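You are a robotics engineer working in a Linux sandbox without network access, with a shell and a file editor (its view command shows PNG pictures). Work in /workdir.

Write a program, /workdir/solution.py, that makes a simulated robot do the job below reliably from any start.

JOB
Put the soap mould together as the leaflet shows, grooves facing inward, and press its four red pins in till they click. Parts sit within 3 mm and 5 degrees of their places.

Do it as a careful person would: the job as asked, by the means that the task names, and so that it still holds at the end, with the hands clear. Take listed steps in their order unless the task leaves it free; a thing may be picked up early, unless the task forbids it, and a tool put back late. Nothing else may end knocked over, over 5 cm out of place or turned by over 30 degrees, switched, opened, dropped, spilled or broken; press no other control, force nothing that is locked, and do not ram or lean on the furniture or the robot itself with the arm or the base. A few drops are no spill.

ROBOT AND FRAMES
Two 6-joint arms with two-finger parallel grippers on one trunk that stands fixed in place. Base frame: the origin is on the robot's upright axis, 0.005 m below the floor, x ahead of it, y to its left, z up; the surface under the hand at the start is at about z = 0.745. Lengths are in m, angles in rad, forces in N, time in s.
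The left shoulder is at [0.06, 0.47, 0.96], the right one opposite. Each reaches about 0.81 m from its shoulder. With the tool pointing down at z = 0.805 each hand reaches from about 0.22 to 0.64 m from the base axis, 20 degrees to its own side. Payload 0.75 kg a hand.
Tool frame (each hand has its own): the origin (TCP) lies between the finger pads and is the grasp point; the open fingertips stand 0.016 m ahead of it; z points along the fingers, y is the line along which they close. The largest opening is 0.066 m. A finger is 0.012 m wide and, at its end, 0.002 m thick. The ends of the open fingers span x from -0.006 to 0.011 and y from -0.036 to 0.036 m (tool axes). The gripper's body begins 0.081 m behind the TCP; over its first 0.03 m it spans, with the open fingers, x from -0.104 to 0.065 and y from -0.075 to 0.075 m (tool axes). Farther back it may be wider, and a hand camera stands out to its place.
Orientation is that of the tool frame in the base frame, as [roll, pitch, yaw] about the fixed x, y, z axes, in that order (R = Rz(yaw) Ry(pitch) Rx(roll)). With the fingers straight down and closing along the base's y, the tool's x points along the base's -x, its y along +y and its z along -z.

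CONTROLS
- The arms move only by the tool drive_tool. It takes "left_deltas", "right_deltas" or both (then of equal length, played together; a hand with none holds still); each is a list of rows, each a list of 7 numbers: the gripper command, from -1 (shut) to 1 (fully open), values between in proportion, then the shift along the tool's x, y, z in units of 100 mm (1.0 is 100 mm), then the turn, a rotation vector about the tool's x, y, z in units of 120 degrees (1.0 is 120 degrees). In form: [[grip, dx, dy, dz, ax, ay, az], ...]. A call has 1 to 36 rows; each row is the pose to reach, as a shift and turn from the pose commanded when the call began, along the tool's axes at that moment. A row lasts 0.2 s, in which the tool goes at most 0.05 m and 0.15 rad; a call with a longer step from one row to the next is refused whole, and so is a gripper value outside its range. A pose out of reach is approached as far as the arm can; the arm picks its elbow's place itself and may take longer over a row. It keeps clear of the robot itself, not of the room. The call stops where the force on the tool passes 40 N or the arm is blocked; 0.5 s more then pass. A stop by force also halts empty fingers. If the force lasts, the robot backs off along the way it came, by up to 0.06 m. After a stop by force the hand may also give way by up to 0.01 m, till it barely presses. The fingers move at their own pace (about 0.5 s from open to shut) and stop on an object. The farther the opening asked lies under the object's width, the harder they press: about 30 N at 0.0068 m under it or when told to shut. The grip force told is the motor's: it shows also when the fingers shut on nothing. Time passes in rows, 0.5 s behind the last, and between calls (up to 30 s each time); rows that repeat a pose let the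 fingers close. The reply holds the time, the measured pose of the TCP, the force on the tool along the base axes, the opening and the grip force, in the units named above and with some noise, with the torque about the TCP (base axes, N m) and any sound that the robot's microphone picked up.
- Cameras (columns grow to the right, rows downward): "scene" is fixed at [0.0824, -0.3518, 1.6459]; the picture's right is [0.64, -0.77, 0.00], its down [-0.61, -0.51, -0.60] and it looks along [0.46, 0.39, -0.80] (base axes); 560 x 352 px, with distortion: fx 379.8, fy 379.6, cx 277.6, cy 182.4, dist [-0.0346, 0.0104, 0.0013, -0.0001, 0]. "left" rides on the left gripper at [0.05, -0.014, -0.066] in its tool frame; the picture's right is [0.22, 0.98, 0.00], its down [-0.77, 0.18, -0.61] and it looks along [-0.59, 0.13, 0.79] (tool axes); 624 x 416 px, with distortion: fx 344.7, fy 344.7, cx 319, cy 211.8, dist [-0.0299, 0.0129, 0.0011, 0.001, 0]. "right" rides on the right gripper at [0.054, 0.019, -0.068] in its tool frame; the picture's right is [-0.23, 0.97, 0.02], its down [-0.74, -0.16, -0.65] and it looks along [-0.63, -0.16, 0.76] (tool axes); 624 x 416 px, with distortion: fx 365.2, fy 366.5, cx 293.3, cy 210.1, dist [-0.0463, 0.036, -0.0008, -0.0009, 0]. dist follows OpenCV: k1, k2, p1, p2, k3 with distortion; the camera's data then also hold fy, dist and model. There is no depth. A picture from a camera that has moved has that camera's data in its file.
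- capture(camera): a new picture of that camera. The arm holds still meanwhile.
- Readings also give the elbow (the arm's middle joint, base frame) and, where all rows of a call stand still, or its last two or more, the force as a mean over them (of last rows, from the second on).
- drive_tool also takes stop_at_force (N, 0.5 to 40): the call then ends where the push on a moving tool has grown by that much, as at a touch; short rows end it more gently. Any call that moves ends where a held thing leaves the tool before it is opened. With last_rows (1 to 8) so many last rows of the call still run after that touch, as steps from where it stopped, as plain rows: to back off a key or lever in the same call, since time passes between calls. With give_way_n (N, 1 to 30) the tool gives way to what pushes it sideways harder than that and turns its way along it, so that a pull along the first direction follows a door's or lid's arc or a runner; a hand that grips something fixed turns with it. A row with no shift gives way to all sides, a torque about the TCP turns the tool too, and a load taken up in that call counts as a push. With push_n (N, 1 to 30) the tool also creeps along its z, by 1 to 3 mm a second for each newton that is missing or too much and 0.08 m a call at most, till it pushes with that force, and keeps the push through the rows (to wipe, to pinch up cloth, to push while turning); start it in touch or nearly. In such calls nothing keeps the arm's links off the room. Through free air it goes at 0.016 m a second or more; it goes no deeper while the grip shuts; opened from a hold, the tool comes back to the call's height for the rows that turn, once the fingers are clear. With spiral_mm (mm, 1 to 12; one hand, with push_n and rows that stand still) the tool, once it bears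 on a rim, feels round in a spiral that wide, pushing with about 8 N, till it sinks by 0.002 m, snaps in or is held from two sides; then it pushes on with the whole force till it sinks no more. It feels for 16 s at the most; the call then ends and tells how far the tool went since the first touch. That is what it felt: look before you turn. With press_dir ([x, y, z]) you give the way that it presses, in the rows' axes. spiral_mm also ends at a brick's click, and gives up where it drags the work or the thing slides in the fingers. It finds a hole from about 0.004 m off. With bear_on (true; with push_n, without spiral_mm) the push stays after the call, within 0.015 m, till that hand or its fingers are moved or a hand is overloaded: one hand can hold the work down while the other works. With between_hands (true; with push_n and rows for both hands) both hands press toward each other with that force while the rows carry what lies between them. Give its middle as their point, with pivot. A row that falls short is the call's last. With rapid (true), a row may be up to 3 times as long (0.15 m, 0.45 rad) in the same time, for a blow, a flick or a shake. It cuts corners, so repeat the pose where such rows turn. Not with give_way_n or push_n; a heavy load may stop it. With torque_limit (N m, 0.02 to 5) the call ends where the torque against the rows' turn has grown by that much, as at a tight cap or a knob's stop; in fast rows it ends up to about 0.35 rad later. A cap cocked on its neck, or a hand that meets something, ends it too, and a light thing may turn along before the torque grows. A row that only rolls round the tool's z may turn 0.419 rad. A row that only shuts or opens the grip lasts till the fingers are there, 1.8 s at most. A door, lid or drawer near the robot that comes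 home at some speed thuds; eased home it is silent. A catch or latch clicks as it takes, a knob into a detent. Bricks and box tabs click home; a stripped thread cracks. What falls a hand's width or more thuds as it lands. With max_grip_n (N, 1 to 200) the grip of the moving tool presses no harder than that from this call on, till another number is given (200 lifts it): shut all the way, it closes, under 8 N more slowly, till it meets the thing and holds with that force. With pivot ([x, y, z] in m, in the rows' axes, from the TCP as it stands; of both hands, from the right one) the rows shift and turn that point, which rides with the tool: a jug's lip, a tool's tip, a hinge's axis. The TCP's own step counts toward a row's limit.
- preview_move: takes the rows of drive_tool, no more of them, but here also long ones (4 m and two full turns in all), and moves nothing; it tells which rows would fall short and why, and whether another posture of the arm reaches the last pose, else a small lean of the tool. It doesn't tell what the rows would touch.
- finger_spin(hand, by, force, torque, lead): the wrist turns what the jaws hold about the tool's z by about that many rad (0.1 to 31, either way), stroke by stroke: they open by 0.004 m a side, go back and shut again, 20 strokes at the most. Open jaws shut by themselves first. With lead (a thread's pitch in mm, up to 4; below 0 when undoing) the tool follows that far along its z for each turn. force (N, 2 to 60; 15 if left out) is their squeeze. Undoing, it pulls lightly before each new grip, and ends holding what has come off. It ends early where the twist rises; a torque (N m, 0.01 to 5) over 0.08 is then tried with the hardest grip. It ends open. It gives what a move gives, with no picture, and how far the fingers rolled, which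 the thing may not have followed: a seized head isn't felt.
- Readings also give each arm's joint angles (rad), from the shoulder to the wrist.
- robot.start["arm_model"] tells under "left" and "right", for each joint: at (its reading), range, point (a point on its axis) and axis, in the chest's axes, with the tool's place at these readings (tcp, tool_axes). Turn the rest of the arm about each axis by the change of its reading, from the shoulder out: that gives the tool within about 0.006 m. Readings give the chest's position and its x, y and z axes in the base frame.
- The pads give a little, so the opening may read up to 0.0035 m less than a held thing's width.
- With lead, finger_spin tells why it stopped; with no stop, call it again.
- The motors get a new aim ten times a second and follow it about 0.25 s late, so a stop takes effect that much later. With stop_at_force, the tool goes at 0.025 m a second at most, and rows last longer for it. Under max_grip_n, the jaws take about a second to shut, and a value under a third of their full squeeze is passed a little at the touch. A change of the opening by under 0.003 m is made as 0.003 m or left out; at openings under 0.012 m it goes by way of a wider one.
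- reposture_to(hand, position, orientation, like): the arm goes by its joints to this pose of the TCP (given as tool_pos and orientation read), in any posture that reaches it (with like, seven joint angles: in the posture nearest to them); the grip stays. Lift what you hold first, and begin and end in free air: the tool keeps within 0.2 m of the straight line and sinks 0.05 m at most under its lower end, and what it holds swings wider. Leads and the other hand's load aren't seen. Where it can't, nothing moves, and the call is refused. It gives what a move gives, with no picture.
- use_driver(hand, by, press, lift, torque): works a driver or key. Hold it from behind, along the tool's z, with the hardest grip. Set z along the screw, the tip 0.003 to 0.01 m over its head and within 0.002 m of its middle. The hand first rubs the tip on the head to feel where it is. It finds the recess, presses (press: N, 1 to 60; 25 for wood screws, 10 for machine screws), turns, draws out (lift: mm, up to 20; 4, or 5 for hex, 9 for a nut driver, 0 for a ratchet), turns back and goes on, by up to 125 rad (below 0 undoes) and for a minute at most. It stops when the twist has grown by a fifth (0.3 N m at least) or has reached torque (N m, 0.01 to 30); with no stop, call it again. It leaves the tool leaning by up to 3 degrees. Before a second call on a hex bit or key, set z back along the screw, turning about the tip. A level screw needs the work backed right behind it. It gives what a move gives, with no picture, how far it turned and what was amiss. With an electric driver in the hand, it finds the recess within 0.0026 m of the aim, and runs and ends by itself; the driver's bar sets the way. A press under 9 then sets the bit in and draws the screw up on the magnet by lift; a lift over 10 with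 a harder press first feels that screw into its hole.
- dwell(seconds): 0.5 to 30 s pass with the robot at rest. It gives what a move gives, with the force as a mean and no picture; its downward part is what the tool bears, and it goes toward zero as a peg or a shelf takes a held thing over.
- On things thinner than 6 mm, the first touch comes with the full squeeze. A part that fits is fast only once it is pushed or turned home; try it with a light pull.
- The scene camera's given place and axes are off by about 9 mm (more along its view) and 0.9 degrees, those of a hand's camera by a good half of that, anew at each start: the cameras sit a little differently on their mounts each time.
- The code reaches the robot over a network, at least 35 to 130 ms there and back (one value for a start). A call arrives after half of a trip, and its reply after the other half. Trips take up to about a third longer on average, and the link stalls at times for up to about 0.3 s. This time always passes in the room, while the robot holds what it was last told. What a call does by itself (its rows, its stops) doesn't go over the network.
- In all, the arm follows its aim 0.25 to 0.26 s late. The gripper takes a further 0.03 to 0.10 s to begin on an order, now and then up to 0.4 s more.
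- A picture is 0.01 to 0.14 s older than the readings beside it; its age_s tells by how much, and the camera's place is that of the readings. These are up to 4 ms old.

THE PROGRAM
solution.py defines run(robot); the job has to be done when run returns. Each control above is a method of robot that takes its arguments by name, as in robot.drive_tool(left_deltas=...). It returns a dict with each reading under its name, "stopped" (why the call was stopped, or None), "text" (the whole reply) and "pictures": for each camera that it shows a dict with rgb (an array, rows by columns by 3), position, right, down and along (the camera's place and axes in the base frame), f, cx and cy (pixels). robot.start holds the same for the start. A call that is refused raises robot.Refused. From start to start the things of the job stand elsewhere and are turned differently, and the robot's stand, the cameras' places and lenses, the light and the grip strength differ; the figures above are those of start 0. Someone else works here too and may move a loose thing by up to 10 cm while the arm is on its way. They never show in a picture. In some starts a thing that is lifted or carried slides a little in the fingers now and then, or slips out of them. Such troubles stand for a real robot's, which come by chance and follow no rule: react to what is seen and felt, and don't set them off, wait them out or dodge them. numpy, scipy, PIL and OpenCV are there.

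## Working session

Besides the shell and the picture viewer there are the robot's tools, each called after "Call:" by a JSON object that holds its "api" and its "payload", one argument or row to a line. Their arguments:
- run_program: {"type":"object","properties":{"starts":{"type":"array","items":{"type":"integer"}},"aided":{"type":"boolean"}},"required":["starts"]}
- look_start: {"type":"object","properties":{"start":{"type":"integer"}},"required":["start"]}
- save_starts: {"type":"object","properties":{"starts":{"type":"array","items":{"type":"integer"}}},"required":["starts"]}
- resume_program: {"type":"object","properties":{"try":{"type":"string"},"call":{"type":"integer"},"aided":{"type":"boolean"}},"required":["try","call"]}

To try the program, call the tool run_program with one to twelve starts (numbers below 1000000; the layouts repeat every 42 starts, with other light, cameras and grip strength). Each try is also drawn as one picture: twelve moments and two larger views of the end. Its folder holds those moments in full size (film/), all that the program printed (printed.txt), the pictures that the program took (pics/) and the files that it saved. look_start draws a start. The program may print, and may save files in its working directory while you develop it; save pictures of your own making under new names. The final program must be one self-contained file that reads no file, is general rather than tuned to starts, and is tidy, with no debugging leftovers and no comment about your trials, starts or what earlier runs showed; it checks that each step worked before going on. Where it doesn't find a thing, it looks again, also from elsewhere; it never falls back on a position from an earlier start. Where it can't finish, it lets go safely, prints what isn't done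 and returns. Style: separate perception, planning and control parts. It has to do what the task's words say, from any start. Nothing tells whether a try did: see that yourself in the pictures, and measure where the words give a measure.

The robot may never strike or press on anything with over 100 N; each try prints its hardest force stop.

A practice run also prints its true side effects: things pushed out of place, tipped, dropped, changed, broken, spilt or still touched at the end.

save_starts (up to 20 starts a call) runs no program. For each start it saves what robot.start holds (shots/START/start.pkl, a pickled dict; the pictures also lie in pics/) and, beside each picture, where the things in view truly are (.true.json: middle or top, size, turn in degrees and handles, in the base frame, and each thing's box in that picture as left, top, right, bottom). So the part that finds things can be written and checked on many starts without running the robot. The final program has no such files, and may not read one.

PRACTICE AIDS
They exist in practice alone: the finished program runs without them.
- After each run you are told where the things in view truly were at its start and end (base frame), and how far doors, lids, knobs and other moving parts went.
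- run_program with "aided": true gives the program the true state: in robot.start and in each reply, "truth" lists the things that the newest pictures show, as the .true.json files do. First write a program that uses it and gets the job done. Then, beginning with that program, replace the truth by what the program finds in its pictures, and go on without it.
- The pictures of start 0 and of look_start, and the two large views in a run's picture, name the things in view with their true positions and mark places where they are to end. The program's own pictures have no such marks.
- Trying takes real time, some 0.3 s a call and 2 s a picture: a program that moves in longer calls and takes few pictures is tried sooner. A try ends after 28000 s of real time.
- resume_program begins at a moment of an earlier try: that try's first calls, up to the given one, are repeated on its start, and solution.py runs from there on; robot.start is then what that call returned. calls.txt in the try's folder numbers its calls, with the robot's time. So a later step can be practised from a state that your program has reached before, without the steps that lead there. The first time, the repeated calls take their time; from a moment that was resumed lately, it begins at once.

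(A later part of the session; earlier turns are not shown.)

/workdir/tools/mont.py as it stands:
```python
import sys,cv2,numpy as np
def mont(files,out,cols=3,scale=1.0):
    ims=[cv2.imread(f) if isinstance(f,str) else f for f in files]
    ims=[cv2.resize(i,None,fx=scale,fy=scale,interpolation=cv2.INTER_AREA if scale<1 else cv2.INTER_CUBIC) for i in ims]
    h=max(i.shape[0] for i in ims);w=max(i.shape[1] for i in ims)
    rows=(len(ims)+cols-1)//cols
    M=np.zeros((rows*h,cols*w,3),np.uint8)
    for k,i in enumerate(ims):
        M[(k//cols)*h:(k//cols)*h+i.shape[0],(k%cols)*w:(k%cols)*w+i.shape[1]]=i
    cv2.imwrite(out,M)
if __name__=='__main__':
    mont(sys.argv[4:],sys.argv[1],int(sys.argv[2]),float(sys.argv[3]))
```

```bash
cd /workdir; cat src/i_skills.py src/j_job.py; cat dev/harness.py dev/load.py tools/build.py
```

```text
# ==================================================================================================
# Control: looking, picking, handing over and setting in
# ==================================================================================================

def hold_basis(arm):
    """Turns twists about the fingertips, along the tool's axes, into twists of the load."""
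    tool = arm.tool()
    axes, lever = tool[:3, :3], arm.load.pose[:3, 3] - apply(tool, [0, 0, 0.01])
    return np.block([[axes, np.cross(axes.T, lever).T], [np.zeros((3, 3)), axes]])


def hold_spread(arm, looseness):
    """How unsure the load's pose is: mostly along the pads, and a little by the arm's readings."""
    basis = hold_basis(arm) * looseness * [0.003, 0.0005, 0.003, 0.02, 0.06, 0.012]
    return basis @ basis.T + spread(0.3 * MM, 0.0015)


class Skills:
    def __init__(self, driver, bench):
        self.driver, self.bench = driver, bench

    def go(self, arm, posture):
        """Takes an arm to a posture through free air, sending the other one to rest if need be."""
        other = self.bench.other(arm)
        if not other.load and gap_between(arm.balls(posture, loaded=True), other.balls()) < ELBOW_ROOM:
            self.driver.transit(other, plan_transit(self.bench, other, REST))
        try:
            way = plan_transit(self.bench, arm, posture)
        except Setback:
            if other.load:
                raise
            self.driver.transit(other, plan_transit(self.bench, other, REST))
            way = plan_transit(self.bench, arm, posture)
        self.driver.transit(arm, way)

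    def look(self, arm, target, distance, earlier=()):
        self.go(arm, plan_look(self.bench, arm, target, distance, earlier))
        return self.driver.capture(arm)

    def relocate(self, part, views):
        """Fits a resting part and its neighbours anew; tells whether it is still about where it was."""
        bench, before = self.bench, part.pose
        twists = sliding_twists(before, span(0.006, 0.001), span(0.005, 0.001), span(0.02, 0.005))
        quality = try_pose(views, part, bench.parts, part_spread(part), twists)
        note(" relocate", part.kind, quality, offset(part.pose, before) * 1e3)  #DBG
        keep("relocate", views, part, bench.parts)  #DBG
        if quality < 0.3:
            part.pose = before
            return False
        for other in bench.resting:
            if other is not part and other not in bench.mould and part.gap_to(other) < 0.04:
                before = other.pose
                if try_pose(views, other, bench.parts, part_spread(other)) < 0.3:
                    other.pose = before
        return True

    def measure_hold(self, arm, views, looseness=1.0):
        """Finds how the load lies in the hand; gives the quality of the fit."""
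        part, before = arm.load, arm.hold
        slides = grid(span(0.006, 0.001), [0], span(0.006, 0.001), [0], span(0.08, 0.01), [0])
        quality = try_pose(views, part, self.bench.parts, hold_spread(arm, looseness), slides @ hold_basis(arm).T)
        if quality > 0.3:
            arm.hold = inverse(arm.tool()) @ part.pose
        part.pose = arm.tool() @ arm.hold
        note(" hold", quality, offset(arm.hold @ inverse(before), np.eye(4)) * 1e3, arm.opening / MM)  #DBG
        keep("hold", views, part, self.bench.parts)  #DBG
        return quality

    def grip(self, arm, part, width):
        self.driver.set_jaws(arm, 0, rows=4)
        note(" grip", arm.opening / MM, width / MM, self.driver.reading[f"{arm.side}_gripper_force"])  #DBG
        if not -0.0055 < arm.opening - width < 0.003:
            self.driver.set_jaws(arm, width + 0.012)
            return False
        arm.load, arm.hold = part, inverse(arm.tool()) @ part.pose
        return True

    def pick(self, arm, part, grasp):
        driver, bench = self.driver, self.bench
        driver.jaws[arm] = FULL_OPENING
        self.go(arm, arm.solve(shift(z=HOVER) @ part.pose @ grasp.poses))
        if not self.relocate(part, [driver.capture(arm)]):
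            raise Setback(f"the {part.kind} is not where it was")
        goal = part.pose @ grasp.poses
        driver.jaws[arm] = pick_openings(bench, part, goal[None], grasp.widths[None])[0][0]
        over = shift(z=0.022 if part.kind == "pin" else 0.03) @ goal
        driver.glide(arm, over)
        driver.settle(arm, over, [0.003, 0.001, 0.003])
        driver.glide(arm, goal)
        driver.settle(arm, goal, [0.0015, 0.001, 0.0015], tries=2)
        held = self.grip(arm, part, grasp.widths)
        driver.glide(arm, shift(z=HOVER + 0.01) @ arm.tool(), free=False)
        if not held:
            raise Setback(f"the {arm.side} hand missed the {part.kind}")
        self.measure_hold(arm, [driver.capture(arm)])

    def hand_over(self, giver, grasp):
        driver, bench = self.driver, self.bench
        taker, part = bench.other(giver), giver.load
        driver.jaws[taker] = FULL_OPENING
        self.go(giver, giver.solve(plan_meeting(bench, giver, grasp) @ inverse(giver.hold)))
        self.go(taker, taker.solve(part.pose @ grasp.poses @ shift(z=-HOVER)))
        self.measure_hold(giver, [driver.capture(taker), driver.capture(giver)])
        goal = part.pose @ grasp.poses
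        driver.jaws[taker] = grasp.widths + 0.014
        driver.glide(taker, goal @ shift(z=-0.03))
        driver.settle(taker, goal @ shift(z=-0.03), [0.003, 0.002, 0.004])
        driver.glide(taker, goal)
        driver.settle(taker, goal, [0.0015, 0.0008, 0.0015])
        if not self.grip(taker, part, grasp.widths):
            driver.glide(taker, taker.tool() @ shift(z=-HOVER))
            raise Setback(f"the {taker.side} hand missed the {part.kind}")
        giver.load = None
        driver.set_jaws(giver, giver.opening + 0.018)
        driver.glide(giver, giver.tool() @ shift(z=-HOVER), LOADED_PACE)
        driver.set_jaws(giver, FULL_OPENING, rows=1)
        self.measure_hold(taker, [driver.capture(taker), driver.capture(giver)])

    def watch(self, arm, looseness):
        """Measures the load against the mould with both hands' cameras."""
        bench, part = self.bench, arm.load
        views = [self.driver.capture(each) for each in bench.arms]
        before, base_before = part.pose, bench.base.pose  #DBG
        groups = [([part], hold_spread(arm, looseness)), (bench.mould, flat_spread(0.4 * MM, 0.002))]
        result = fit(views, bench.parts, groups)
        arm.hold = inverse(arm.tool()) @ part.pose
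        note("  watch", result.quality(part), result.quality(*bench.mould), offset(part.pose, before) * 1e3, offset(bench.base.pose, base_before)[[0, 1, 5]] * 1e3)  #DBG
        keep("watch", views, part, bench.parts)  #DBG
        return views

    def align(self, arm, goal_of, marks, tolerance, tries=8):
        """Trims the load till its marks are where a goal puts them, within tolerances along its axes."""
        for attempt in range(tries):
            self.watch(arm, 0.15)
            goal, points = goal_of(), apply(arm.load.pose, marks)
            misses = apply(goal, marks) - points
            weights = goal[:3, :3].T / tolerance[..., None]
            note("  align", misses @ goal[:3, :3] / MM)  #DBG
            if np.abs(weights @ misses[..., None]).max() < 1 + 0.08 * attempt:
                return True
            self.driver.trim(arm, points, misses, weights)
        return False

    def set_in(self, arm, index):
        driver, bench = self.driver, self.bench
        part, watcher = arm.load, bench.other(arm)
        held = Grasps(inverse(arm.hold)[None], np.array([arm.opening + 0.002]), None)
        variant = seat_variants(part)[0][place_costs(bench, arm, part, index, held, 0.03).argmin()]

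        def goal(height):
            return shift(z=height) @ bench.seat_pose(part.kind, index) @ variant

        def lower(height, **options):
            driver.glide(arm, goal(height) @ inverse(arm.hold), **options)

        entry = {"long wall": 0.004, "short wall": 0.0215, "pin": 0.052}.get(part.kind, 0.038) * part.scale
        clear = 0.075 if part.kind in ("pin", "short divider", "long divider") else 0.06
        x, _, z = part.size
        if part.kind == "pin":
            marks, tolerance = np.array([[0, 0, 0], [0, 0, z]]), np.array([[0.7, 0.7, 2], [2, 2, 9]]) * MM
            sights = grid([0], [0], (0, 0.01, 0.03, 0.045))
        else:
            marks = np.array([[-x / 2, 0, 0], [x / 2, 0, 0], [0, 0, z]])
            tolerance = np.array([[0.6, 0.5, 2], [0.6, 0.5, 2], [3, 1, 9]]) * MM
            sights = grid((-x / 2, -x / 4, x / 4, x / 2), [0], (0.55 * z, z))
        driver.jaws[watcher] = FULL_OPENING
        postures = [arm.solve(goal(height) @ inverse(arm.hold)) for height in (entry, 0, clear)]
        self.go(arm, postures[-1])
        self.go(watcher, plan_watch(bench, watcher, apply(goal(entry + 0.004), sights), postures))
        self.measure_hold(arm, [driver.capture(watcher), driver.capture(arm)])
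        lower(entry + 0.012)
        self.watch(arm, 0.5)
        lower(entry + 0.003)
        checkpoint(self.job, "over")  #DBG
        self.align(arm, lambda: goal(entry + 0.003), marks, tolerance)
        for height in (entry - 0.004, entry - 0.012, -0.002):
            if height > 0 or height == -0.002:
                lower(height, free=False)
                self.watch(arm, 0.5)
                note(" sunk", height / MM, (apply(part.pose, marks) - apply(goal(0), marks)) @ goal(0)[:3, :3] / MM, np.array(driver.reading[f"{arm.side}_ft_force"]))  #DBG
        arm.load, part.seat = None, index
        driver.set_jaws(arm, arm.opening + 0.016)
        driver.glide(arm, shift(z=HOVER) @ arm.tool(), free=False)
        driver.set_jaws(arm, FULL_OPENING, rows=1)
        views = [driver.capture(each) for each in bench.arms]
        part.pose = bench.seat_pose(part.kind, index)
        rest = [each for each in bench.mould if each is not part]
        result = fit(views, bench.parts, [([part], spread(0.002, 0.015)), (rest, flat_spread(0.4 * MM, 0.002))])
        seat = bench.seat_pose(part.kind, index)
        note("PLACED", part.kind, index, result.quality(part), (apply(part.pose, marks) - apply(seat, marks)) @ seat[:3, :3] / MM)  #DBG
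        keep("placed", views, part, bench.parts)  #DBG
# ==================================================================================================
# The job
# ==================================================================================================

NOMINAL_TABLE = 0.745


class Job:
    def __init__(self, robot):
        self.driver = Driver(robot)
        self.bench = Bench(self.driver.arms, NOMINAL_TABLE)
        self.skills = Skills(self.driver, self.bench)
        self.skills.job = self  #DBG

    def locate_base(self):
        bench, views = self.bench, [self.driver.capture()]
        for arm in bench.arms:
            self.skills.go(arm, REST)
        base = find_base(views + [self.driver.capture()], bench.table)
        for x, y in ((0.46, 0.06), (0.46, -0.06), (0.46, 0.2), (0.46, -0.2), (0.36, 0.01)):
            if base is None:
                arm = bench.arms[y < 0]
                base = find_base([self.skills.look(arm, np.array([x, y, bench.table]), 0.42)], bench.table)
                self.skills.go(arm, REST)
        if base is None:
            raise Setback("the mould's base is not to be seen")
        bench.base = base

    def calibrate_arms(self):
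        bench, views = self.bench, []
        for arm in bench.arms:
            for posture in plan_calibration(bench, arm, 11):
                self.skills.go(arm, posture)
                views.append(self.driver.capture(arm))
            self.skills.go(arm, REST)
        self.cal = calibrate(bench.arms, bench.base, views)
        bench.table = bench.base.pose[2, 3]
        bench.parts = [bench.base, find_leaflet(self.cal + [self.driver.capture()], bench)]

    def take_stock(self):
        bench, views = self.bench, []
        for arm, sign in zip(bench.arms, (1, -1)):
            for x, y in ((0.28, 0.02), (0.34, 0.24), (0.56, 0.22), (0.47, 0.35), (0.6, 0.44), (0.38, 0.46)):
                views.append(self.skills.look(arm, np.array([x, sign * y, bench.table]), 0.35))
        self.survey = views
        bench.outline = find_outline(views, bench.table)
        for kind in ("long wall", "short wall", "long divider", "short divider"):
            bench.parts += find_bars(views, bench, kind, len(SEATS[kind]), HOLDER_FLOOR * MM * ("divider" in kind))
        bench.parts += find_bars(views, bench, "block", 1) + [place_holder(bench)]
        bench.parts += find_pins(views, bench, 4)

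    def install(self, kind, index):
        bench, skills, route = self.bench, self.skills, Route(np.inf)
        for part in bench.parts:
            if part.kind == kind and part.seat is None:
                found = plan_route(bench, part, index, 2, route.cost)
                route = found if found.part else route
        note("ROUTE", harness.rdesc(route))  #DBG
        if not route.part:
            raise Setback(f"no way to put in a {kind}")
        arm, grasp = route.holds[0]
        skills.pick(arm, route.part, grasp)
        for taker, grasp in route.holds[1:]:
            skills.hand_over(arm, grasp)
            arm = taker
        checkpoint(self, "held")  #DBG
        skills.set_in(arm, index)

    def work(self):
        if self.bench.outline is None:
            self.locate_base()
            self.calibrate_arms()
            self.take_stock()
            checkpoint(self, "survey")  #DBG
            self.cal = self.survey = None
        for kind, seats in SEATS.items():
            for index in range(len(seats)):
                if not any(part.kind == kind and part.seat == index for part in self.bench.parts):
                    self.install(kind, index)
                    checkpoint(self, f"{kind}{index}")  #DBG


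def run(robot):
    Job(robot).work()
import numpy as np,cv2,pickle,os,sys,time,json,glob,traceback,io
G=None;LOG=None;STATE={'call':0,'time':0,'truth':None}
def fmt(x):
    if isinstance(x,(float,np.floating)):return f'{x:.3f}'
    if isinstance(x,np.ndarray):return '['+' '.join(f'{v:.1f}' for v in x.ravel())+']'
    return str(x)
def note(*a):
    s=f"{STATE['call']:4d} {STATE['time']:6.1f} "+' '.join(fmt(x) for x in a)
    if LOG:LOG.write(s+'\n');LOG.flush()
    else:print(s)
def draw(view,parts,scene=None,zoom=1,mask=False):
    im=cv2.resize(view.rgb[:,:,::-1],None,fx=zoom,fy=zoom,interpolation=cv2.INTER_CUBIC).copy()
    for t in G['trace_all']([view],parts,scene or parts,3):
        w=t.match(1.)[1]
        for p,a,b in zip(t.origin,w,t.weight):
            if b>0:cv2.circle(im,(int((p[0]+.5)*zoom*16-8),int((p[1]+.5)*zoom*16-8)),14,(0,255,0) if a>.3*b else(255,0,255),-1,16,4)
    if mask:cv2.drawContours(im,[c*zoom for c in cv2.findContours(view.hidden,cv2.RETR_LIST,1)[0]],-1,(0,255,255))
    return im
class P(pickle.Pickler):
    def persistent_id(s,o):
        if isinstance(o,Recorder):return 'robot'
        if isinstance(o,type) and o.__module__==G['__name__'] and G.get(o.__name__) is o:return o.__name__
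class U(pickle.Unpickler):
    def persistent_load(s,n):return STATE.get('robot') if n=='robot' else G[n]
def dump(o,f):
    with open(f,'wb') as h:P(h).dump(o)
def undump(f):return U(open(f,'rb')).load()
def checkpoint(job,name):
    if LOG:note('CHECKPOINT',name);dump(job,f"ck_{STATE['call']:04d}_{name.replace(' ','_')}.pkl")
def keep(name,*o):
    if LOG:dump(o,f"k_{STATE['call']:04d}_{name.replace(' ','_')}.pkl")
class Recorder:
    def __init__(s,robot):s.robot=robot;s.start=robot.start;s.Refused=robot.Refused;s.f=open('rec.pkl','wb');s.put('start',{},robot.start)
    def put(s,n,kw,r):
        r=dict(r);r['pictures']={c:{k:v for k,v in p.items() if k!='rgb'} for c,p in r.get('pictures',{}).items()}
        pickle.dump((STATE['call'],n,kw,r),s.f);s.f.flush()
    def __getattr__(s,n):
        def call(**kw):
            try:r=getattr(s.robot,n)(**kw)
            except Exception as e:note('REFUSED',e);raise
            STATE['call']+=1;STATE['time']=r.get('time',STATE['time']);STATE['truth']=r.get('truth');s.put(n,kw,r)
            if n!='capture':
                ex=[l for l in r['text'].split('\n') if not l.startswith(('time','left_','right_','chest')) and 'joints allow' not in l]
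                if ex or r['stopped']:note('TEXT',r['stopped'],ex)
            return r
        return call
def main(robot,g,run,resume=None,action=None):
    global G,LOG
    G=g;LOG=open('notes.txt','w');t=time.process_time();t0=time.time()
    if resume:STATE['call']=int(os.path.basename(resume).split('_')[1])
    R=STATE['robot']=Recorder(robot)
    try:
        if resume:
            note('RESUME',resume);job=undump(resume)
            if action:exec(compile(open(action).read(),action,'exec'),G);G['act'](job)
            else:job.work()
        elif action:exec(compile(open(action).read(),action,'exec'),G);G['act'](G['Job'](R))
        else:run(R)
    except Exception:note('CRASH',traceback.format_exc());print(traceback.format_exc()[-600:])
    finally:note('END cpu',time.process_time()-t,'real',time.time()-t0)
def records(d):
    f=open(d+'/rec.pkl','rb');out=[]
    try:
        while 1:out.append(pickle.load(f))
    except EOFError:return out
def gdesc(part,g):
    P=g.poses;tip=P[:3,3]+.016*P[:3,2]
    if part.kind=='pin':return f"h{tip[2]*1e3:.0f} a{np.degrees(np.arccos(-P[2,2])):.0f}{'u' if P[2,0]>0 else 'd'}"
    return f"x{tip[0]*1e3:.0f} z{tip[2]*1e3:.0f} t{np.degrees(np.arctan2(-P[0,2],-P[2,2])):.0f}{'u' if P[2,0]>0 else 'd'}"+(' flat' if abs(P[2,1])>.5 else '')
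def rdesc(r):return f"{r.cost:.1f} "+(f"{r.part.kind}>{r.index} "+' > '.join(a.side[0].upper()+' '+gdesc(r.part,g) for a,g in r.holds) if r.part else '')
import sys,pickle,glob,time,os;sys.path[:0]=['/workdir/dev','/workdir/tools']
from mont import mont
for _f in sorted(glob.glob('/workdir/src/[a-z]_*.py')):exec(compile(open(_f).read(),_f,'exec'))
np.set_printoptions(linewidth=200,suppress=True,precision=2)
import harness
from harness import note,draw,checkpoint,keep,undump,dump,records
harness.G=globals()
NAMES={'long mould wall':'long wall','short mould wall':'short wall','long divider':'long divider','short divider':'short divider','locking pin':'pin','pin block':'block','divider holder':'holder','mould base':'base','soap mould leaflet':'leaflet'}
SHAPES["guard"]=Shape().add_solid((1000,200,260),"white")
def truth_of(d,upto=1e9):
    T={}
    for c,n,kw,r in records(d):
        if c>upto:break
        for t in r.get('truth') or []:
            if not any(k[0]==t['name'] and length(np.subtract(k[1],t['centre']))<.004 for k in T):T[(t['name'],tuple(t['centre']))]=t
    return list(T.values())
def true_parts(d,base):
    T=truth_of(d);b=[t for t in T if t['name']=='mould base'][0]
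    f=lambda t:shift(*t['centre'][:2],t['foot_top_z'][0])@turn('z',t['yaw']*DEG)
    M=base.pose@inverse(f(b));out=[]
    for t in T:
        p=Part(NAMES[t['name']],M@f(t),base.scale);p.t=t;p.c=apply(M,t['centre']);out.append(p)
    return out
def surveys():
    for f in sorted(glob.glob('/workdir/runs/01[0-2]_*/ck_*survey.pkl')):
        j=undump(f)
        if len(j.cal)>10:yield os.path.dirname(f),j
"""build.py final | [resume=ck.pkl] [action=file.py]"""
import sys,glob,re
src='\n\n'.join(open(f).read() for f in sorted(glob.glob('/workdir/src/[a-z]_*.py')))
if 'final' in sys.argv:
    src=''.join(l for l in src.splitlines(True) if '#DBG' not in l)
else:
    o=dict(a.split('=') for a in sys.argv[1:]);o={k:glob.glob('/workdir/'+v)[0] for k,v in o.items()};print(o)
    src+=f'''

import sys;sys.path.insert(0,'/workdir/dev');import harness
from harness import note,checkpoint,keep
cv2.setNumThreads(1)
_run=run
def run(robot):harness.main(robot,globals(),_run,**{o!r})
'''
compile(src,'solution.py','exec')
open('/workdir/solution.py','w').write(src);print(len(src.splitlines()),'lines')
```

```bash
cd /workdir; wc runs/012_start0/notes.txt; grep -v "   trim\|  settle" runs/012_start0/notes.txt | cut -c1-170 | sed -n 1,150p
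```

```text
  535  6568 36010 runs/012_start0/notes.txt
   6    5.4 base 0.717 [534.8 16.5 761.8]
  53   89.4 cal 22 22 22 0.980 1.001
  53   89.4 cal 22 22 22 0.944 1.001
  53   89.4 cal 22 22 22 0.947 1.001
  54   89.4 leaflet 0.635
  78  119.7 guesses long wall [71.5 68.8 63.8 62.2 41.9 39.2 38.1 37.0 33.6 30.5 29.3 29.0]
  78  119.7 guesses short wall [76.3 70.2 67.7 66.2 32.2 32.1 30.2 30.2 29.0 26.3 26.0 25.3]
  78  119.7 guesses long divider [70.5 66.1 43.4 35.7 29.8 26.6 21.9 21.6 15.6]
  78  119.7 guesses short divider [62.9 58.7 56.6 52.1 48.1 47.1 44.7 42.9 41.3 39.8 36.3 33.0]
  78  119.7 guesses block [80.9 11.0 8.9 8.8 8.8 8.0 7.5]
  78  119.7 guesses pin [65.1 64.1 64.1 63.6 63.2 62.0 57.3 54.4 41.3 40.4 35.4 34.6]
  78  119.7 CHECKPOINT survey
  78  119.7 ROUTE 11.3 long wall>0 L x14 z21 t-0d > R x-84 z21 t-35d
  80  133.1  relocate long wall 0.672 [0.4 -0.2 -0.0 -0.4 -0.6 -1.1]
  84  138.5  grip 14.400 15.311 30.100
  86  140.5  hold 0.659 [-0.1 -0.3 0.9 0.5 1.9 -2.2] 14.400
  90  147.5  hold 0.669 [-0.1 -0.3 -0.2 -2.2 1.1 0.3] 14.400
  97  155.4  grip 14.400 15.311 29.600
 102  158.9  hold 0.640 [0.4 -0.3 0.1 4.1 -9.0 -3.7] 14.400
 102  158.9 CHECKPOINT held
 104  165.3  watch 0.735 [0.0 0.0 1.0 1.0 1.0 1.0 1.0 1.0] [-0.0 120.0 207.8]
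 107  169.2  hold 0.697 [-1.3 -0.3 -1.6 -2.4 25.3 6.0] 14.400
 110  171.3   watch 0.611 0.785 [0.4 0.4 0.8 23.8 -6.8 0.6] [-0.1 -0.1 -0.3]
 111  172.5 CHECKPOINT over
 113  172.5   watch 0.622 0.770 [-0.4 0.1 0.2 2.9 -0.1 3.2] [0.2 -0.2 -0.2]
 113  172.5   align [-0.4 -2.5 1.0 -0.4 -4.8 -0.0 -0.3 -3.4 0.5]
 116  173.4   watch 0.608 0.786 [-0.1 -0.2 -0.2 -1.1 -0.6 0.9] [-0.1 -0.0 -0.2]
 116  173.4   align [-0.2 -0.1 0.9 -0.2 -1.6 1.2 -0.3 -0.8 1.0]
 119  174.4   watch 0.609 0.787 [0.1 -0.1 -0.1 -0.0 -1.0 -1.0] [-0.1 -0.1 0.5]
 119  174.4   align [0.5 -0.2 1.4 0.5 -0.5 2.7 0.3 -0.2 2.1]
 122  175.4   watch 0.614 0.786 [-0.0 -0.1 -0.2 0.1 -0.6 -0.2] [0.0 0.0 0.4]
 122  175.4   align [-1.2 -0.4 -0.2 -1.2 0.3 -0.9 -1.1 0.2 -0.6]
 125  176.3   watch 0.618 0.799 [-0.2 -0.0 0.0 1.2 -0.8 1.2] [-0.0 0.0 -0.9]
 125  176.3   align [-0.9 1.8 0.3 -0.9 3.5 -0.5 -0.8 2.5 -0.1]
 128  177.3   watch 0.625 0.785 [-0.1 0.0 -0.1 -0.7 0.1 0.2] [-0.0 -0.1 -0.5]
 128  177.3   align [1.1 -1.1 1.9 1.1 -0.3 3.8 0.8 -0.3 2.8]
 131  178.2   watch 0.617 0.785 [0.1 -0.0 -0.1 -0.1 -0.5 -1.7] [-0.1 -0.0 0.5]
 131  178.2   align [1.0 -1.2 1.6 1.0 0.1 3.7 0.7 -0.1 2.7]
 134  179.2   watch 0.602 0.792 [-0.1 -0.2 -0.3 -0.5 0.2 0.0] [0.1 0.0 0.4]
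 134  179.2   align [-1.8 1.1 -2.3 -1.8 -0.0 -3.9 -1.5 0.5 -3.1]
 138  181.1   watch 0.613 0.790 [-0.0 0.4 1.2 -1.1 2.8 -0.3] [0.0 -0.0 0.4]
 138  181.1  sunk 0.003 [1.3 -1.4 4.4 1.3 -3.0 5.3 1.1 -2.2 4.9] [3.5 0.4 0.8]
 141  182.3   watch 0.629 0.779 [0.1 -0.2 -0.7 0.1 0.9 -0.4] [-0.1 -0.0 -0.4]
 141  182.3  sunk -2.000 [1.0 -0.6 1.5 1.0 -2.5 1.9 0.9 -1.7 1.7] [-4.2 -3.1 1.5]
 146  186.6 PLACED long wall 0 0.315 [1.0 -0.5 0.3 1.0 2.6 0.5 1.0 0.3 0.4]
 146  186.6 CHECKPOINT long wall0
 146  186.6 ROUTE 0.4 long wall>1 L x-14 z21 t-15d
 148  190.9  relocate long wall 0.685 [0.1 0.1 -0.0 0.2 -1.1 -0.7]
 152  196.1  grip 14.800 15.311 30.400
 154  198.3  hold 0.611 [-0.4 0.3 0.2 5.8 -15.4 3.5] 14.800
 154  198.3 CHECKPOINT held
 155  203.8  watch 1.109 [1.0 0.0 0.0 0.0 1.0 1.0 1.0 1.0] [-157.1 -114.1 141.1]
 158  208.1  hold 0.716 [-0.1 0.0 0.4 -8.7 10.7 -2.4] 14.800
 161  209.9   watch 0.636 0.695 [-0.0 -0.0 -0.0 4.4 4.0 4.4] [0.0 0.3 -2.9]
 162  211.3 CHECKPOINT over
 164  211.3   watch 0.629 0.702 [-0.0 -0.1 -0.2 -0.1 0.5 -0.6] [0.1 0.0 -1.4]
 164  211.3   align [1.3 1.3 3.3 1.4 0.0 3.9 1.2 0.5 3.6]
 167  212.2   watch 0.628 0.691 [0.0 0.2 -0.3 1.1 0.7 -0.0] [0.0 -0.2 -0.7]
 167  212.2   align [2.0 1.4 3.1 2.0 2.2 4.8 1.7 1.5 3.9]
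 170  213.2   watch 0.636 0.683 [-0.0 -0.1 0.6 -2.1 -0.4 -0.9] [0.1 0.1 -0.1]
 170  213.2   align [-0.7 -0.8 0.3 -0.7 -0.8 -1.8 -0.4 -0.5 -0.7]
 173  214.2   watch 0.641 0.700 [0.1 0.0 -0.3 0.4 0.7 -0.8] [-0.2 -0.1 -0.1]
 173  214.2   align [-0.0 -0.3 0.6 -0.0 0.1 -0.9 0.2 0.0 -0.1]
 176  215.3   watch 0.626 0.699 [-0.0 0.4 -0.6 9.2 -0.3 2.2] [0.1 0.1 -0.2]
 176  215.3  sunk 0.003 [-0.2 -0.8 1.4 -0.2 -0.6 -0.4 0.1 -0.7 0.5] [-5.0 5.9 0.5]
 179  216.6   watch 0.640 0.701 [0.0 0.1 0.0 1.4 -0.1 0.7] [0.0 0.1 -0.1]
 179  216.6  sunk -2.000 [0.9 -0.5 -0.3 0.9 0.9 -0.4 1.0 0.1 -0.3] [0.7 -0.9 2.3]
 184  220.9 PLACED long wall 1 0.664 [0.9 -0.4 -0.1 0.9 0.3 0.3 0.9 -0.1 0.1]
 184  220.9 CHECKPOINT long wall1
 184  220.9 ROUTE 5.8 short wall>0 L x42 z21 t15u > R x-14 z21 t-35d
 186  224.4  relocate short wall 0.723 [0.1 0.4 0.0 0.2 0.4 -2.7]
 193  231.7  grip 14.400 15.311 30.300
 195  233.7  hold 0.581 [0.1 0.1 0.2 2.7 12.3 0.5] 14.400
 201  249.3  hold 0.628 [0.8 0.2 0.6 2.3 -39.2 -2.7] 14.400
 205  254.9  grip 14.400 15.311 30.200
 210  258.2  hold 0.718 [-0.5 -0.1 0.1 0.6 -8.0 2.0] 14.400
 210  258.2 CHECKPOINT held
 211  262.4  watch 1.078 [1.0 1.0 0.0 0.0 1.0 1.0 1.0 1.0] [-95.0 164.5 329.1]
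 214  264.4  hold 0.649 [0.1 -0.2 1.3 -1.6 12.2 -2.1] 14.400
 217  265.9   watch 0.632 0.722 [-0.5 -0.2 1.1 2.6 -9.7 0.5] [0.5 0.5 1.7]
 218  267.3 CHECKPOINT over
 220  267.3   watch 0.608 0.626 [0.3 0.1 -0.5 1.5 2.5 4.3] [-0.2 0.1 -0.1]
 220  267.3   align [1.6 1.0 1.3 1.6 0.7 2.9 1.3 0.9 2.1]
 223  268.3   watch 0.616 0.612 [0.0 0.1 -0.1 0.3 -1.3 1.9] [0.1 -0.1 0.8]
 223  268.3   align [1.5 0.4 1.7 1.5 0.9 2.5 1.3 0.9 2.1]
 226  269.3   watch 0.612 0.633 [0.2 -0.0 0.3 0.0 -2.3 0.3] [0.2 0.0 0.4]
 226  269.3   align [-0.1 0.8 0.5 -0.1 1.2 -0.5 0.2 1.1 -0.0]
 229  270.3   watch 0.609 0.633 [0.1 0.0 0.1 -0.5 -1.1 -0.2] [0.1 -0.1 0.4]
 229  270.3   align [-0.2 0.7 0.5 -0.2 1.3 -1.0 0.1 1.1 -0.2]
 232  271.3   watch 0.608 0.638 [0.1 -0.1 0.2 -0.6 -1.1 -0.4] [0.1 0.2 0.7]
 232  271.3   align [-0.1 -1.0 0.9 -0.1 0.3 -0.4 0.2 0.1 0.3]
 235  272.2   watch 0.624 0.654 [-0.1 0.0 0.0 -0.2 1.4 -0.5] [0.1 -0.1 0.5]
 235  272.2   align [-0.1 -0.5 0.4 -0.1 -1.1 0.1 -0.1 -0.6 0.2]
 238  273.2   watch 0.619 0.653 [0.0 0.0 0.0 -0.3 0.3 -0.2] [0.0 0.0 0.2]
 238  273.2   align [-0.1 -0.6 0.4 -0.1 -1.0 0.1 -0.0 -0.6 0.2]
 241  274.2   watch 0.623 0.654 [0.0 0.0 0.0 0.4 -0.2 0.4] [0.0 0.0 -0.0]
 241  274.2   align [-0.1 -0.5 0.4 -0.1 -1.1 0.0 -0.1 -0.6 0.2]
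 245  276.1   watch 0.592 0.643 [-0.1 -0.1 -0.0 -5.7 -0.0 1.5] [0.0 0.1 -0.7]
 245  276.1  sunk 17.516 [0.7 -1.7 20.5 0.6 -0.7 21.7 0.4 -0.8 21.1] [-2.4 -3.8 2.3]
 248  277.3   watch 0.635 0.607 [-0.0 0.1 -0.1 3.0 2.2 3.9] [0.3 0.2 -1.4]
 248  277.3  sunk 9.516 [0.9 -1.1 12.3 0.9 0.7 12.4 0.9 -0.2 12.4] [-4.5 -3.5 2.3]
 251  278.7   watch 0.626 0.566 [0.2 0.2 -0.9 7.1 11.5 3.5] [0.2 0.1 -0.8]
 251  278.7  sunk -2.000 [1.2 -1.5 3.2 1.2 0.7 2.2 1.4 -0.6 2.7] [-7.1 -6.7 8.8]
 256  282.8 PLACED short wall 0 0.703 [0.7 0.1 -0.2 0.7 -0.1 0.2 0.6 0.1 -0.0]
 256  282.8 CHECKPOINT short wall0
 256  282.8 ROUTE 1.1 short wall>1 L x28 z21 t-0d
 258  287.7  relocate short wall 0.796 [-0.3 0.4 0.0 -0.6 -0.9 -1.0]
 263  293.7  grip 14.800 15.311 30.600
 265  295.6  hold 0.689 [0.0 0.1 0.3 2.1 -10.3 2.9] 14.800
 265  295.6 CHECKPOINT held
 266  301.1  watch 0.732 [1.0 1.0 0.0 0.0 1.0 1.0 1.0 1.0] [-129.9 -75.0 259.8]
 269  304.7  hold 0.639 [-0.1 0.0 -0.0 -3.3 8.2 -1.5] 14.800
 272  306.3   watch 0.635 0.670 [0.0 0.1 -0.0 -2.0 1.6 -0.3] [-0.1 -0.3 0.4]
 273  307.5 CHECKPOINT over
 275  307.5   watch 0.630 0.666 [-0.2 0.0 -0.0 0.6 1.0 -0.6] [-0.2 -0.2 -0.2]
 275  307.5   align [-0.2 -0.5 -2.0 -0.2 -0.8 -2.0 -0.2 -0.6 -2.0]
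 278  308.5   watch 0.642 0.658 [0.1 -0.1 -0.0 0.6 -1.3 0.0] [-0.0 0.0 -0.2]
 278  308.5   align [-0.1 -0.1 -0.4 -0.1 -0.1 -0.1 -0.1 -0.2 -0.2]
 281  309.6   watch 0.666 0.657 [-0.3 -0.3 -0.1 -3.7 1.5 -2.0] [-0.0 -0.0 -0.0]
 281  309.6  sunk 17.516 [0.3 0.4 18.6 0.3 0.3 19.4 0.1 0.2 19.0] [-2.4 0.8 3.0]
 284  311.0   watch 0.636 0.661 [-0.2 0.0 -0.0 3.0 7.4 -2.5] [-0.2 -0.0 -0.1]
 284  311.0  sunk 9.516 [0.4 0.4 6.7 0.3 -0.6 9.4 -0.2 0.0 8.1] [-3.2 2.7 0.7]
 287  312.2   watch 0.634 0.641 [-0.4 0.1 0.1 -3.4 -1.4 3.7] [-0.0 -0.2 -1.0]
 287  312.2  sunk -2.000 [0.4 0.3 3.7 0.4 0.2 4.8 0.2 0.3 4.2] [-1.3 1.1 9.0]
 292  316.7 PLACED short wall 1 0.737 [-0.1 0.6 0.4 -0.1 0.8 -0.2 0.0 0.3 0.1]
 292  316.7 CHECKPOINT short wall1
 292  316.7 ROUTE 0.7 pin>0 L h58 a48u
 294  321.0  relocate pin 0.461 [-0.3 -0.7 0.1 24.8 4.5 -2.6]
 301  328.7  grip 17.600 19.114 30.400
 303  330.9  hold 0.437 [1.8 -0.1 -2.9 -0.8 -20.5 -0.5] 17.600
 303  330.9 CHECKPOINT held
 304  337.6  watch 0.830 [1.0 1.0 1.0 1.0] [14.8 -159.9 178.4]
 307  339.9  hold 0.495 [-1.2 0.4 2.7 20.3 -21.0 8.5] 17.600
 310  341.1   watch 0.409 0.679 [1.2 -1.6 -1.6 -20.9 -15.5 2.9] [0.4 0.1 -2.8]
 311  342.5 CHECKPOINT over
 313  342.5   watch 0.408 0.683 [0.3 -0.2 -0.3 -1.8 -1.4 0.3] [0.1 0.0 -0.7]
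 313  342.5   align [2.1 1.3 3.9 2.1 1.3 3.9]
 316  343.5   watch 0.347 0.682 [0.1 -0.0 0.1 -1.0 -0.7 0.2] [0.2 -0.0 -0.2]
 316  343.5   align [-0.2 0.7 0.6 0.2 0.3 0.6]
 319  344.7   watch 0.379 0.675 [0.5 -0.7 0.1 -5.9 -5.7 1.4] [0.2 0.0 0.1]
 319  344.7  sunk 48.039 [1.0 0.4 49.8 0.3 0.2 49.8] [-6.9 4.1 1.8]
 322  345.9   watch 0.320 0.675 [0.6 -0.8 -0.1 -7.8 -8.2 2.2] [0.2 -0.0 -0.5]
 322  345.9  sunk 40.039 [0.9 -0.2 38.8 0.3 -0.3 38.8] [-10.5 3.7 1.6]
 325  347.6   watch 0.237 0.650 [-0.1 0.6 1.3 -1.5 -1.8 0.6] [0.6 -0.3 -3.9]
 325  347.6  sunk -2.000 [6.9 2.0 24.0 4.3 1.8 23.9] [-19.7 10.3 18.2]
 330  352.0 PLACED pin 0 0.123 [1.4 -0.7 0.4 1.5 -1.0 0.4]
 330  352.0 CHECKPOINT pin0
 330  352.0 ROUTE 2.6 pin>1 R h58 a48u
 332  356.2  relocate pin 0.580 [2.4 0.9 0.6 22.6 -5.0 16.2]
 337  362.2  grip 17.600 19.114 30.000
```

```bash
cd /workdir; grep -v "   trim\|  settle\|   watch\|CHECKPOINT" runs/012_start0/notes.txt | cut -c1-170 | sed -n '/pin>1/,$p'
```

```text
 330  352.0 ROUTE 2.6 pin>1 R h58 a48u
 332  356.2  relocate pin 0.580 [2.4 0.9 0.6 22.6 -5.0 16.2]
 337  362.2  grip 17.600 19.114 30.000
 339  364.1  hold 0.385 [-0.2 0.3 2.6 2.5 -32.7 0.9] 17.600
 340  367.6  watch 0.768 [1.0 1.0 1.0 1.0] [-76.6 101.5 141.2]
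 343  370.0  hold 0.535 [0.4 0.3 -1.7 -5.4 30.2 -1.9] 17.600
 349  372.6   align [-1.3 1.4 -2.6 -1.1 1.4 -2.6]
 352  373.6   align [-0.7 0.3 0.3 -0.5 0.3 0.3]
 355  374.8  sunk 48.039 [0.8 -0.3 49.1 0.1 -0.3 49.1] [-9.2 -2.1 2.1]
 358  376.1  sunk 40.039 [1.0 -0.6 42.1 0.6 -0.5 42.1] [-4.4 -2.4 2.0]
 361  377.9  sunk -2.000 [6.8 -2.3 23.8 4.8 -2.0 23.8] [-8.0 -6.1 16.5]
 362  379.9 TEXT None ["right hand out of reach, approached as far as the arm can: row 1 (row 1: the arm can't take that pose from this posture; short by 0.0 m and 0.052 
 366  383.3 PLACED pin 1 0.060 [0.3 -0.4 0.9 0.4 -0.4 0.9]
 366  383.3 ROUTE 5.5 pin>2 R h22 a85d > L h56 a0d
 368  389.0  relocate pin 0.534 [0.5 0.4 -0.4 1.2 4.1 -11.7]
 376  396.9  grip 6.400 6.705 30.100
 378  398.9  hold 0.094 [0.0 -0.0 -0.0 0.0 0.0 0.0] 6.400
 382  405.3  hold 0.560 [-0.7 -0.1 -3.7 0.2 39.0 2.0] 6.400
 385  410.1  grip 17.600 19.114 29.600
 390  413.6  hold 0.338 [-0.5 -0.0 1.2 1.0 4.9 -0.0] 17.600
 391  419.6  watch 0.891 [1.0 1.0 1.0 1.0] [-54.9 -193.1 222.9]
 394  423.0  hold 0.528 [1.1 -0.0 -0.2 8.4 -66.9 -0.3] 17.600
 400  425.5   align [-1.9 -2.1 -1.5 -1.1 -1.8 -1.5]
 403  426.5   align [2.6 0.7 1.4 2.0 0.2 1.4]
 406  427.5   align [0.8 0.4 0.1 0.7 -0.2 0.1]
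 409  428.7  sunk 48.039 [1.8 1.3 51.5 1.9 1.0 51.5] [1.4 -1.1 4.6]
 412  430.2  sunk 40.039 [0.7 0.5 41.4 0.6 0.2 41.4] [0.6 -0.9 2.2]
 415  432.0  sunk -2.000 [4.2 1.6 22.2 2.9 0.9 22.2] [-4.6 1.4 23.5]
 420  436.1 PLACED pin 2 0.213 [-0.0 -0.9 2.1 -0.0 -1.0 2.1]
 420  436.1 ROUTE 7.2 pin>3 L h23 a100d > R h56 a0d
 423  444.3  relocate pin 0.530 [-1.2 -2.6 -0.7 32.4 -7.3 17.0]
 429  451.3  grip 6.400 6.705 30.200
 431  453.2  hold 0.114 [-0.0 -0.0 0.0 0.0 0.0 0.0] 6.400
 435  459.3  hold 0.312 [8.3 0.5 -1.5 -5.3 -43.8 -6.5] 6.400
 441  466.9  grip 17.600 19.114 30.300
 446  470.7  hold 0.179 [-0.0 0.0 0.0 0.0 0.0 0.0] 17.600
 448  479.8  watch 0.897 [1.0 1.0 1.0 1.0] [-190.0 0.0 329.1]
 451  485.9  hold 0.337 [1.3 0.2 -3.3 3.9 -18.0 0.1] 17.600
 457  489.6   align [-1.7 -2.1 4.6 -1.2 -2.1 4.6]
 460  490.6   align [-1.7 -2.7 4.4 -1.0 -2.4 4.4]
 463  491.6   align [-0.1 -1.1 0.3 0.3 -0.9 0.3]
 466  492.6   align [1.0 0.4 0.1 1.2 0.2 0.1]
 469  493.6   align [-0.8 0.6 0.8 -0.1 0.4 0.8]
 472  494.8  sunk 48.039 [3.3 -1.8 50.1 3.2 -1.8 50.1] [1.0 1.5 2.1]
 475  495.9  sunk 40.039 [1.4 -0.2 34.5 2.1 -0.2 34.5] [-2.2 -2.3 0.7]
 478  497.5  sunk -2.000 [-1.4 -2.9 4.2 -0.3 -2.0 4.2] [-4.2 -4.1 21.6]
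 483  502.0 PLACED pin 3 0.325 [-0.6 -0.4 0.7 -0.9 -0.3 0.7]
 483  502.0 ROUTE 3.3 long divider>0 R x56 z23 t35d
 485  508.4  relocate long divider 0.495 [-0.4 -0.1 0.0 -1.2 -2.3 -1.5]
 492  515.7  grip 2.400 3.002 30.400
 494  517.7  hold 0.546 [-0.8 0.1 -2.5 4.4 0.1 -1.0] 2.400
 495  521.8  watch 0.845 [1.0 1.0 1.0 1.0 0.0 1.0 0.0 0.0] [0.0 95.0 164.5]
 499  532.7  hold 0.347 [4.9 -0.2 3.7 0.4 34.3 -5.4] 2.400
 505  536.2   align [-1.2 -0.3 0.2 -1.2 0.5 0.3 -1.2 0.1 0.2]
 508  537.2   align [0.1 -1.2 -1.7 0.1 0.5 -0.9 0.0 -0.3 -1.3]
 511  538.3   align [-0.8 -0.7 2.2 -0.8 0.8 1.2 -0.6 0.1 1.7]
 514  539.3   align [0.5 0.5 -0.1 0.5 -0.8 0.9 0.4 0.2 0.4]
 517  540.3   align [0.3 1.0 0.2 0.3 -0.3 1.2 0.1 0.6 0.7]
 520  541.3   align [0.1 1.0 0.4 0.1 -0.4 1.3 -0.0 0.6 0.9]
 523  542.5   align [1.6 -2.2 -1.8 1.6 -1.0 0.6 1.2 -1.3 -0.6]
 526  543.5   align [-0.3 -0.9 2.9 -0.3 -0.7 3.4 -0.4 -0.6 3.1]
 530  545.5  sunk 34.028 [-0.1 -0.8 38.4 -0.1 -1.3 37.8 0.0 -1.1 38.1] [-10.0 -6.4 0.8]
 533  546.9  sunk 26.028 [-1.7 -0.9 35.8 -1.7 0.4 33.2 -1.3 -0.5 34.5] [-6.4 -4.1 1.8]
 536  548.7  sunk -2.000 [-4.9 -0.1 9.3 -4.9 0.1 5.7 -4.3 -0.5 7.5] [-10.9 -7.0 4.9]
 541  553.0 PLACED long divider 0 0.171 [-0.3 -0.4 -1.7 -0.3 0.4 1.5 -0.8 -0.3 -0.1]
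 541  553.0 ROUTE 1.7 long divider>1 R x56 z16 t15u
 543  556.8  relocate long divider 0.696 [0.1 -0.5 -0.0 -0.3 0.2 1.7]
 550  564.3  grip 1.600 3.002 30.100
 552  566.3  hold 0.524 [-0.5 -0.3 1.8 -13.6 9.2 -5.9] 1.600
 554  575.5  watch 1.084 [1.0 1.0 1.0 1.0 0.0 0.0 1.0 0.0] [-146.2 47.5 111.7]
 557  580.0  hold 0.558 [2.1 0.2 -1.5 3.9 -70.9 -4.1] 1.600
 563  582.8   align [-2.0 4.1 2.4 -2.0 2.0 2.5 -2.0 2.9 2.4]
 566  583.8   align [-0.8 0.4 1.6 -0.8 -0.0 2.4 -1.0 0.2 2.0]
 569  584.8   align [0.9 -0.7 -0.3 0.9 -0.3 2.1 0.5 -0.5 0.9]
 572  585.9   align [1.0 -1.0 -0.5 1.1 -0.5 2.2 0.6 -0.7 0.9]
 575  586.9   align [-0.3 1.0 0.9 -0.3 0.8 2.4 -0.6 0.7 1.7]
 578  587.9   align [-0.8 1.9 0.5 -0.8 1.1 1.5 -1.0 1.3 1.0]
 581  588.9   align [-0.6 1.8 0.2 -0.6 0.8 1.3 -0.8 1.1 0.7]
 584  589.9   align [1.0 -1.2 -0.9 1.0 -1.2 1.7 0.6 -1.1 0.4]
 588  591.9  sunk 34.028 [0.1 1.2 40.6 0.1 1.2 37.7 0.6 1.0 39.1] [-4.2 -2.9 1.8]
 591  593.3  sunk 26.028 [1.2 -0.2 25.7 1.2 0.4 26.1 1.1 0.3 25.9] [-9.4 -7.1 1.3]
 594  594.9  sunk -2.000 [-1.1 -0.3 2.2 -1.1 0.7 1.6 -1.0 0.2 1.9] [0.4 -0.4 5.1]
 599  599.5 PLACED long divider 1 0.446 [-0.7 0.3 -0.1 -0.7 0.2 1.7 -1.0 0.4 0.8]
 599  599.5 ROUTE 6.3 short divider>0 R x14 z23 t41d > L x-42 z16 t-15u
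 601  603.8  relocate short divider 0.664 [-0.6 -1.7 -0.0 -6.3 -0.4 8.0]
 608  611.8  grip 2.000 3.002 29.900
 610  613.7  hold 0.439 [4.9 0.5 -7.9 20.8 -24.6 9.4] 2.000
 615  624.8  hold 0.496 [-1.2 -0.7 7.9 -0.5 52.6 -1.8] 2.000
 619  630.3  grip 1.600 3.002 30.000
 624  634.0  hold 0.612 [-1.3 -0.3 -3.9 6.7 -23.1 3.5] 1.600
 627  647.5  watch 1.011 [1.0 1.0 0.0 0.0 1.0 1.0 1.0 1.0] [-216.2 -133.9 282.4]
 630  650.8  hold 0.484 [-0.7 0.0 0.9 2.8 -30.4 7.4] 1.600
 636  653.7   align [1.7 2.1 -1.0 1.7 3.3 -1.1 1.7 2.5 -1.0]
 639  654.8   align [1.9 -0.9 6.5 1.9 -1.2 7.4 1.7 -0.7 7.0]
 642  655.8   align [0.8 -1.3 5.1 0.8 -1.6 5.1 0.8 -0.9 5.1]
 645  656.8   align [-0.5 0.6 -0.9 -0.5 0.3 -1.9 -0.3 0.5 -1.4]
 648  658.0  sunk 34.028 [-0.5 0.3 32.3 -0.5 0.5 32.2 -0.5 0.5 32.2] [0.6 -0.8 2.0]
 651  659.4  sunk 26.028 [1.7 -0.3 28.6 1.7 -0.6 29.1 1.6 -0.3 28.8] [-4.0 3.8 5.2]
 654  661.0  sunk -2.000 [4.4 -1.5 17.3 4.3 -0.9 20.7 3.6 -0.9 19.0] [-6.4 5.0 21.4]
 659  665.6 PLACED short divider 0 0.136 [-0.4 -0.0 0.7 -0.4 1.3 0.3 -0.3 0.7 0.5]
 659  665.6 ROUTE 6.9 short divider>1 R x28 z16 t15u > L x-42 z23 t-27d
 661  672.2  relocate short divider 0.740 [-0.1 -2.8 -0.0 -0.4 -1.3 3.8]
 668  679.8  grip 2.400 3.002 29.800
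 670  682.0  hold 0.549 [-1.3 -0.2 5.3 -3.9 21.3 -0.5] 2.400
 675  694.8  hold 0.225 [-0.0 0.0 0.0 0.0 0.0 0.0] 2.400
 680  700.9  grip 1.600 3.002 30.300
 685  704.6  hold 0.347 [2.4 0.1 5.5 -6.7 -27.3 -1.6] 1.600
 686  708.2  watch 1.028 [0.0 0.0 1.0 0.0 1.0 1.0 1.0 1.0] [60.0 -103.9 207.8]
 689  710.6  hold 0.511 [-4.8 0.4 -8.7 2.9 7.4 -3.0] 1.600
 695  713.8   align [0.6 0.5 1.3 0.6 -0.4 0.7 0.7 0.0 1.0]
 698  715.1  sunk 34.028 [0.4 -0.3 34.1 0.4 -0.1 31.8 1.0 -0.1 32.9] [-5.2 6.3 4.2]
 701  716.4  sunk 26.028 [1.3 -0.3 31.1 1.3 -1.4 29.7 1.6 -0.8 30.4] [2.3 -3.5 10.2]
 704  718.0  sunk -2.000 [2.6 -4.9 24.4 2.6 -6.6 26.8 2.0 -5.4 25.6] [-10.9 7.4 27.7]
 709  723.5 PLACED short divider 1 0.032 [-0.1 -0.6 -0.1 -0.1 0.2 -0.0 -0.1 -0.2 -0.1]
 709  723.5 ROUTE 3.5 short divider>2 R x42 z23 t27u
 712  732.8  relocate short divider 0.035 [-7.4 -3.5 0.0 -0.1 -0.2 14.6]
 712  732.8 CRASH Traceback (most recent call last):
  File "/workdir/dev/harness.py", line 58, in main
    else:run(R)
         ~~~^^^
  File "solution.py", line 1871, in run
    Job(robot).work()
    ~~~~~~~~~~~~~~~^^
  File "solution.py", line 1866, in work
    self.install(kind, index)
    ~~~~~~~~~~~~^^^^^^^^^^^^^
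  File "solution.py", line 1849, in install
    skills.pick(arm, route.part, grasp)
    ~~~~~~~~~~~^^^^^^^^^^^^^^^^^^^^^^^^
  File "solution.py", line 1677, in pick
    raise Setback(f"the {part.kind} is not where it was")
<run_path>.Setback: the short divider is not where it was

 712  732.8 END cpu 34.401 real 916.897
```

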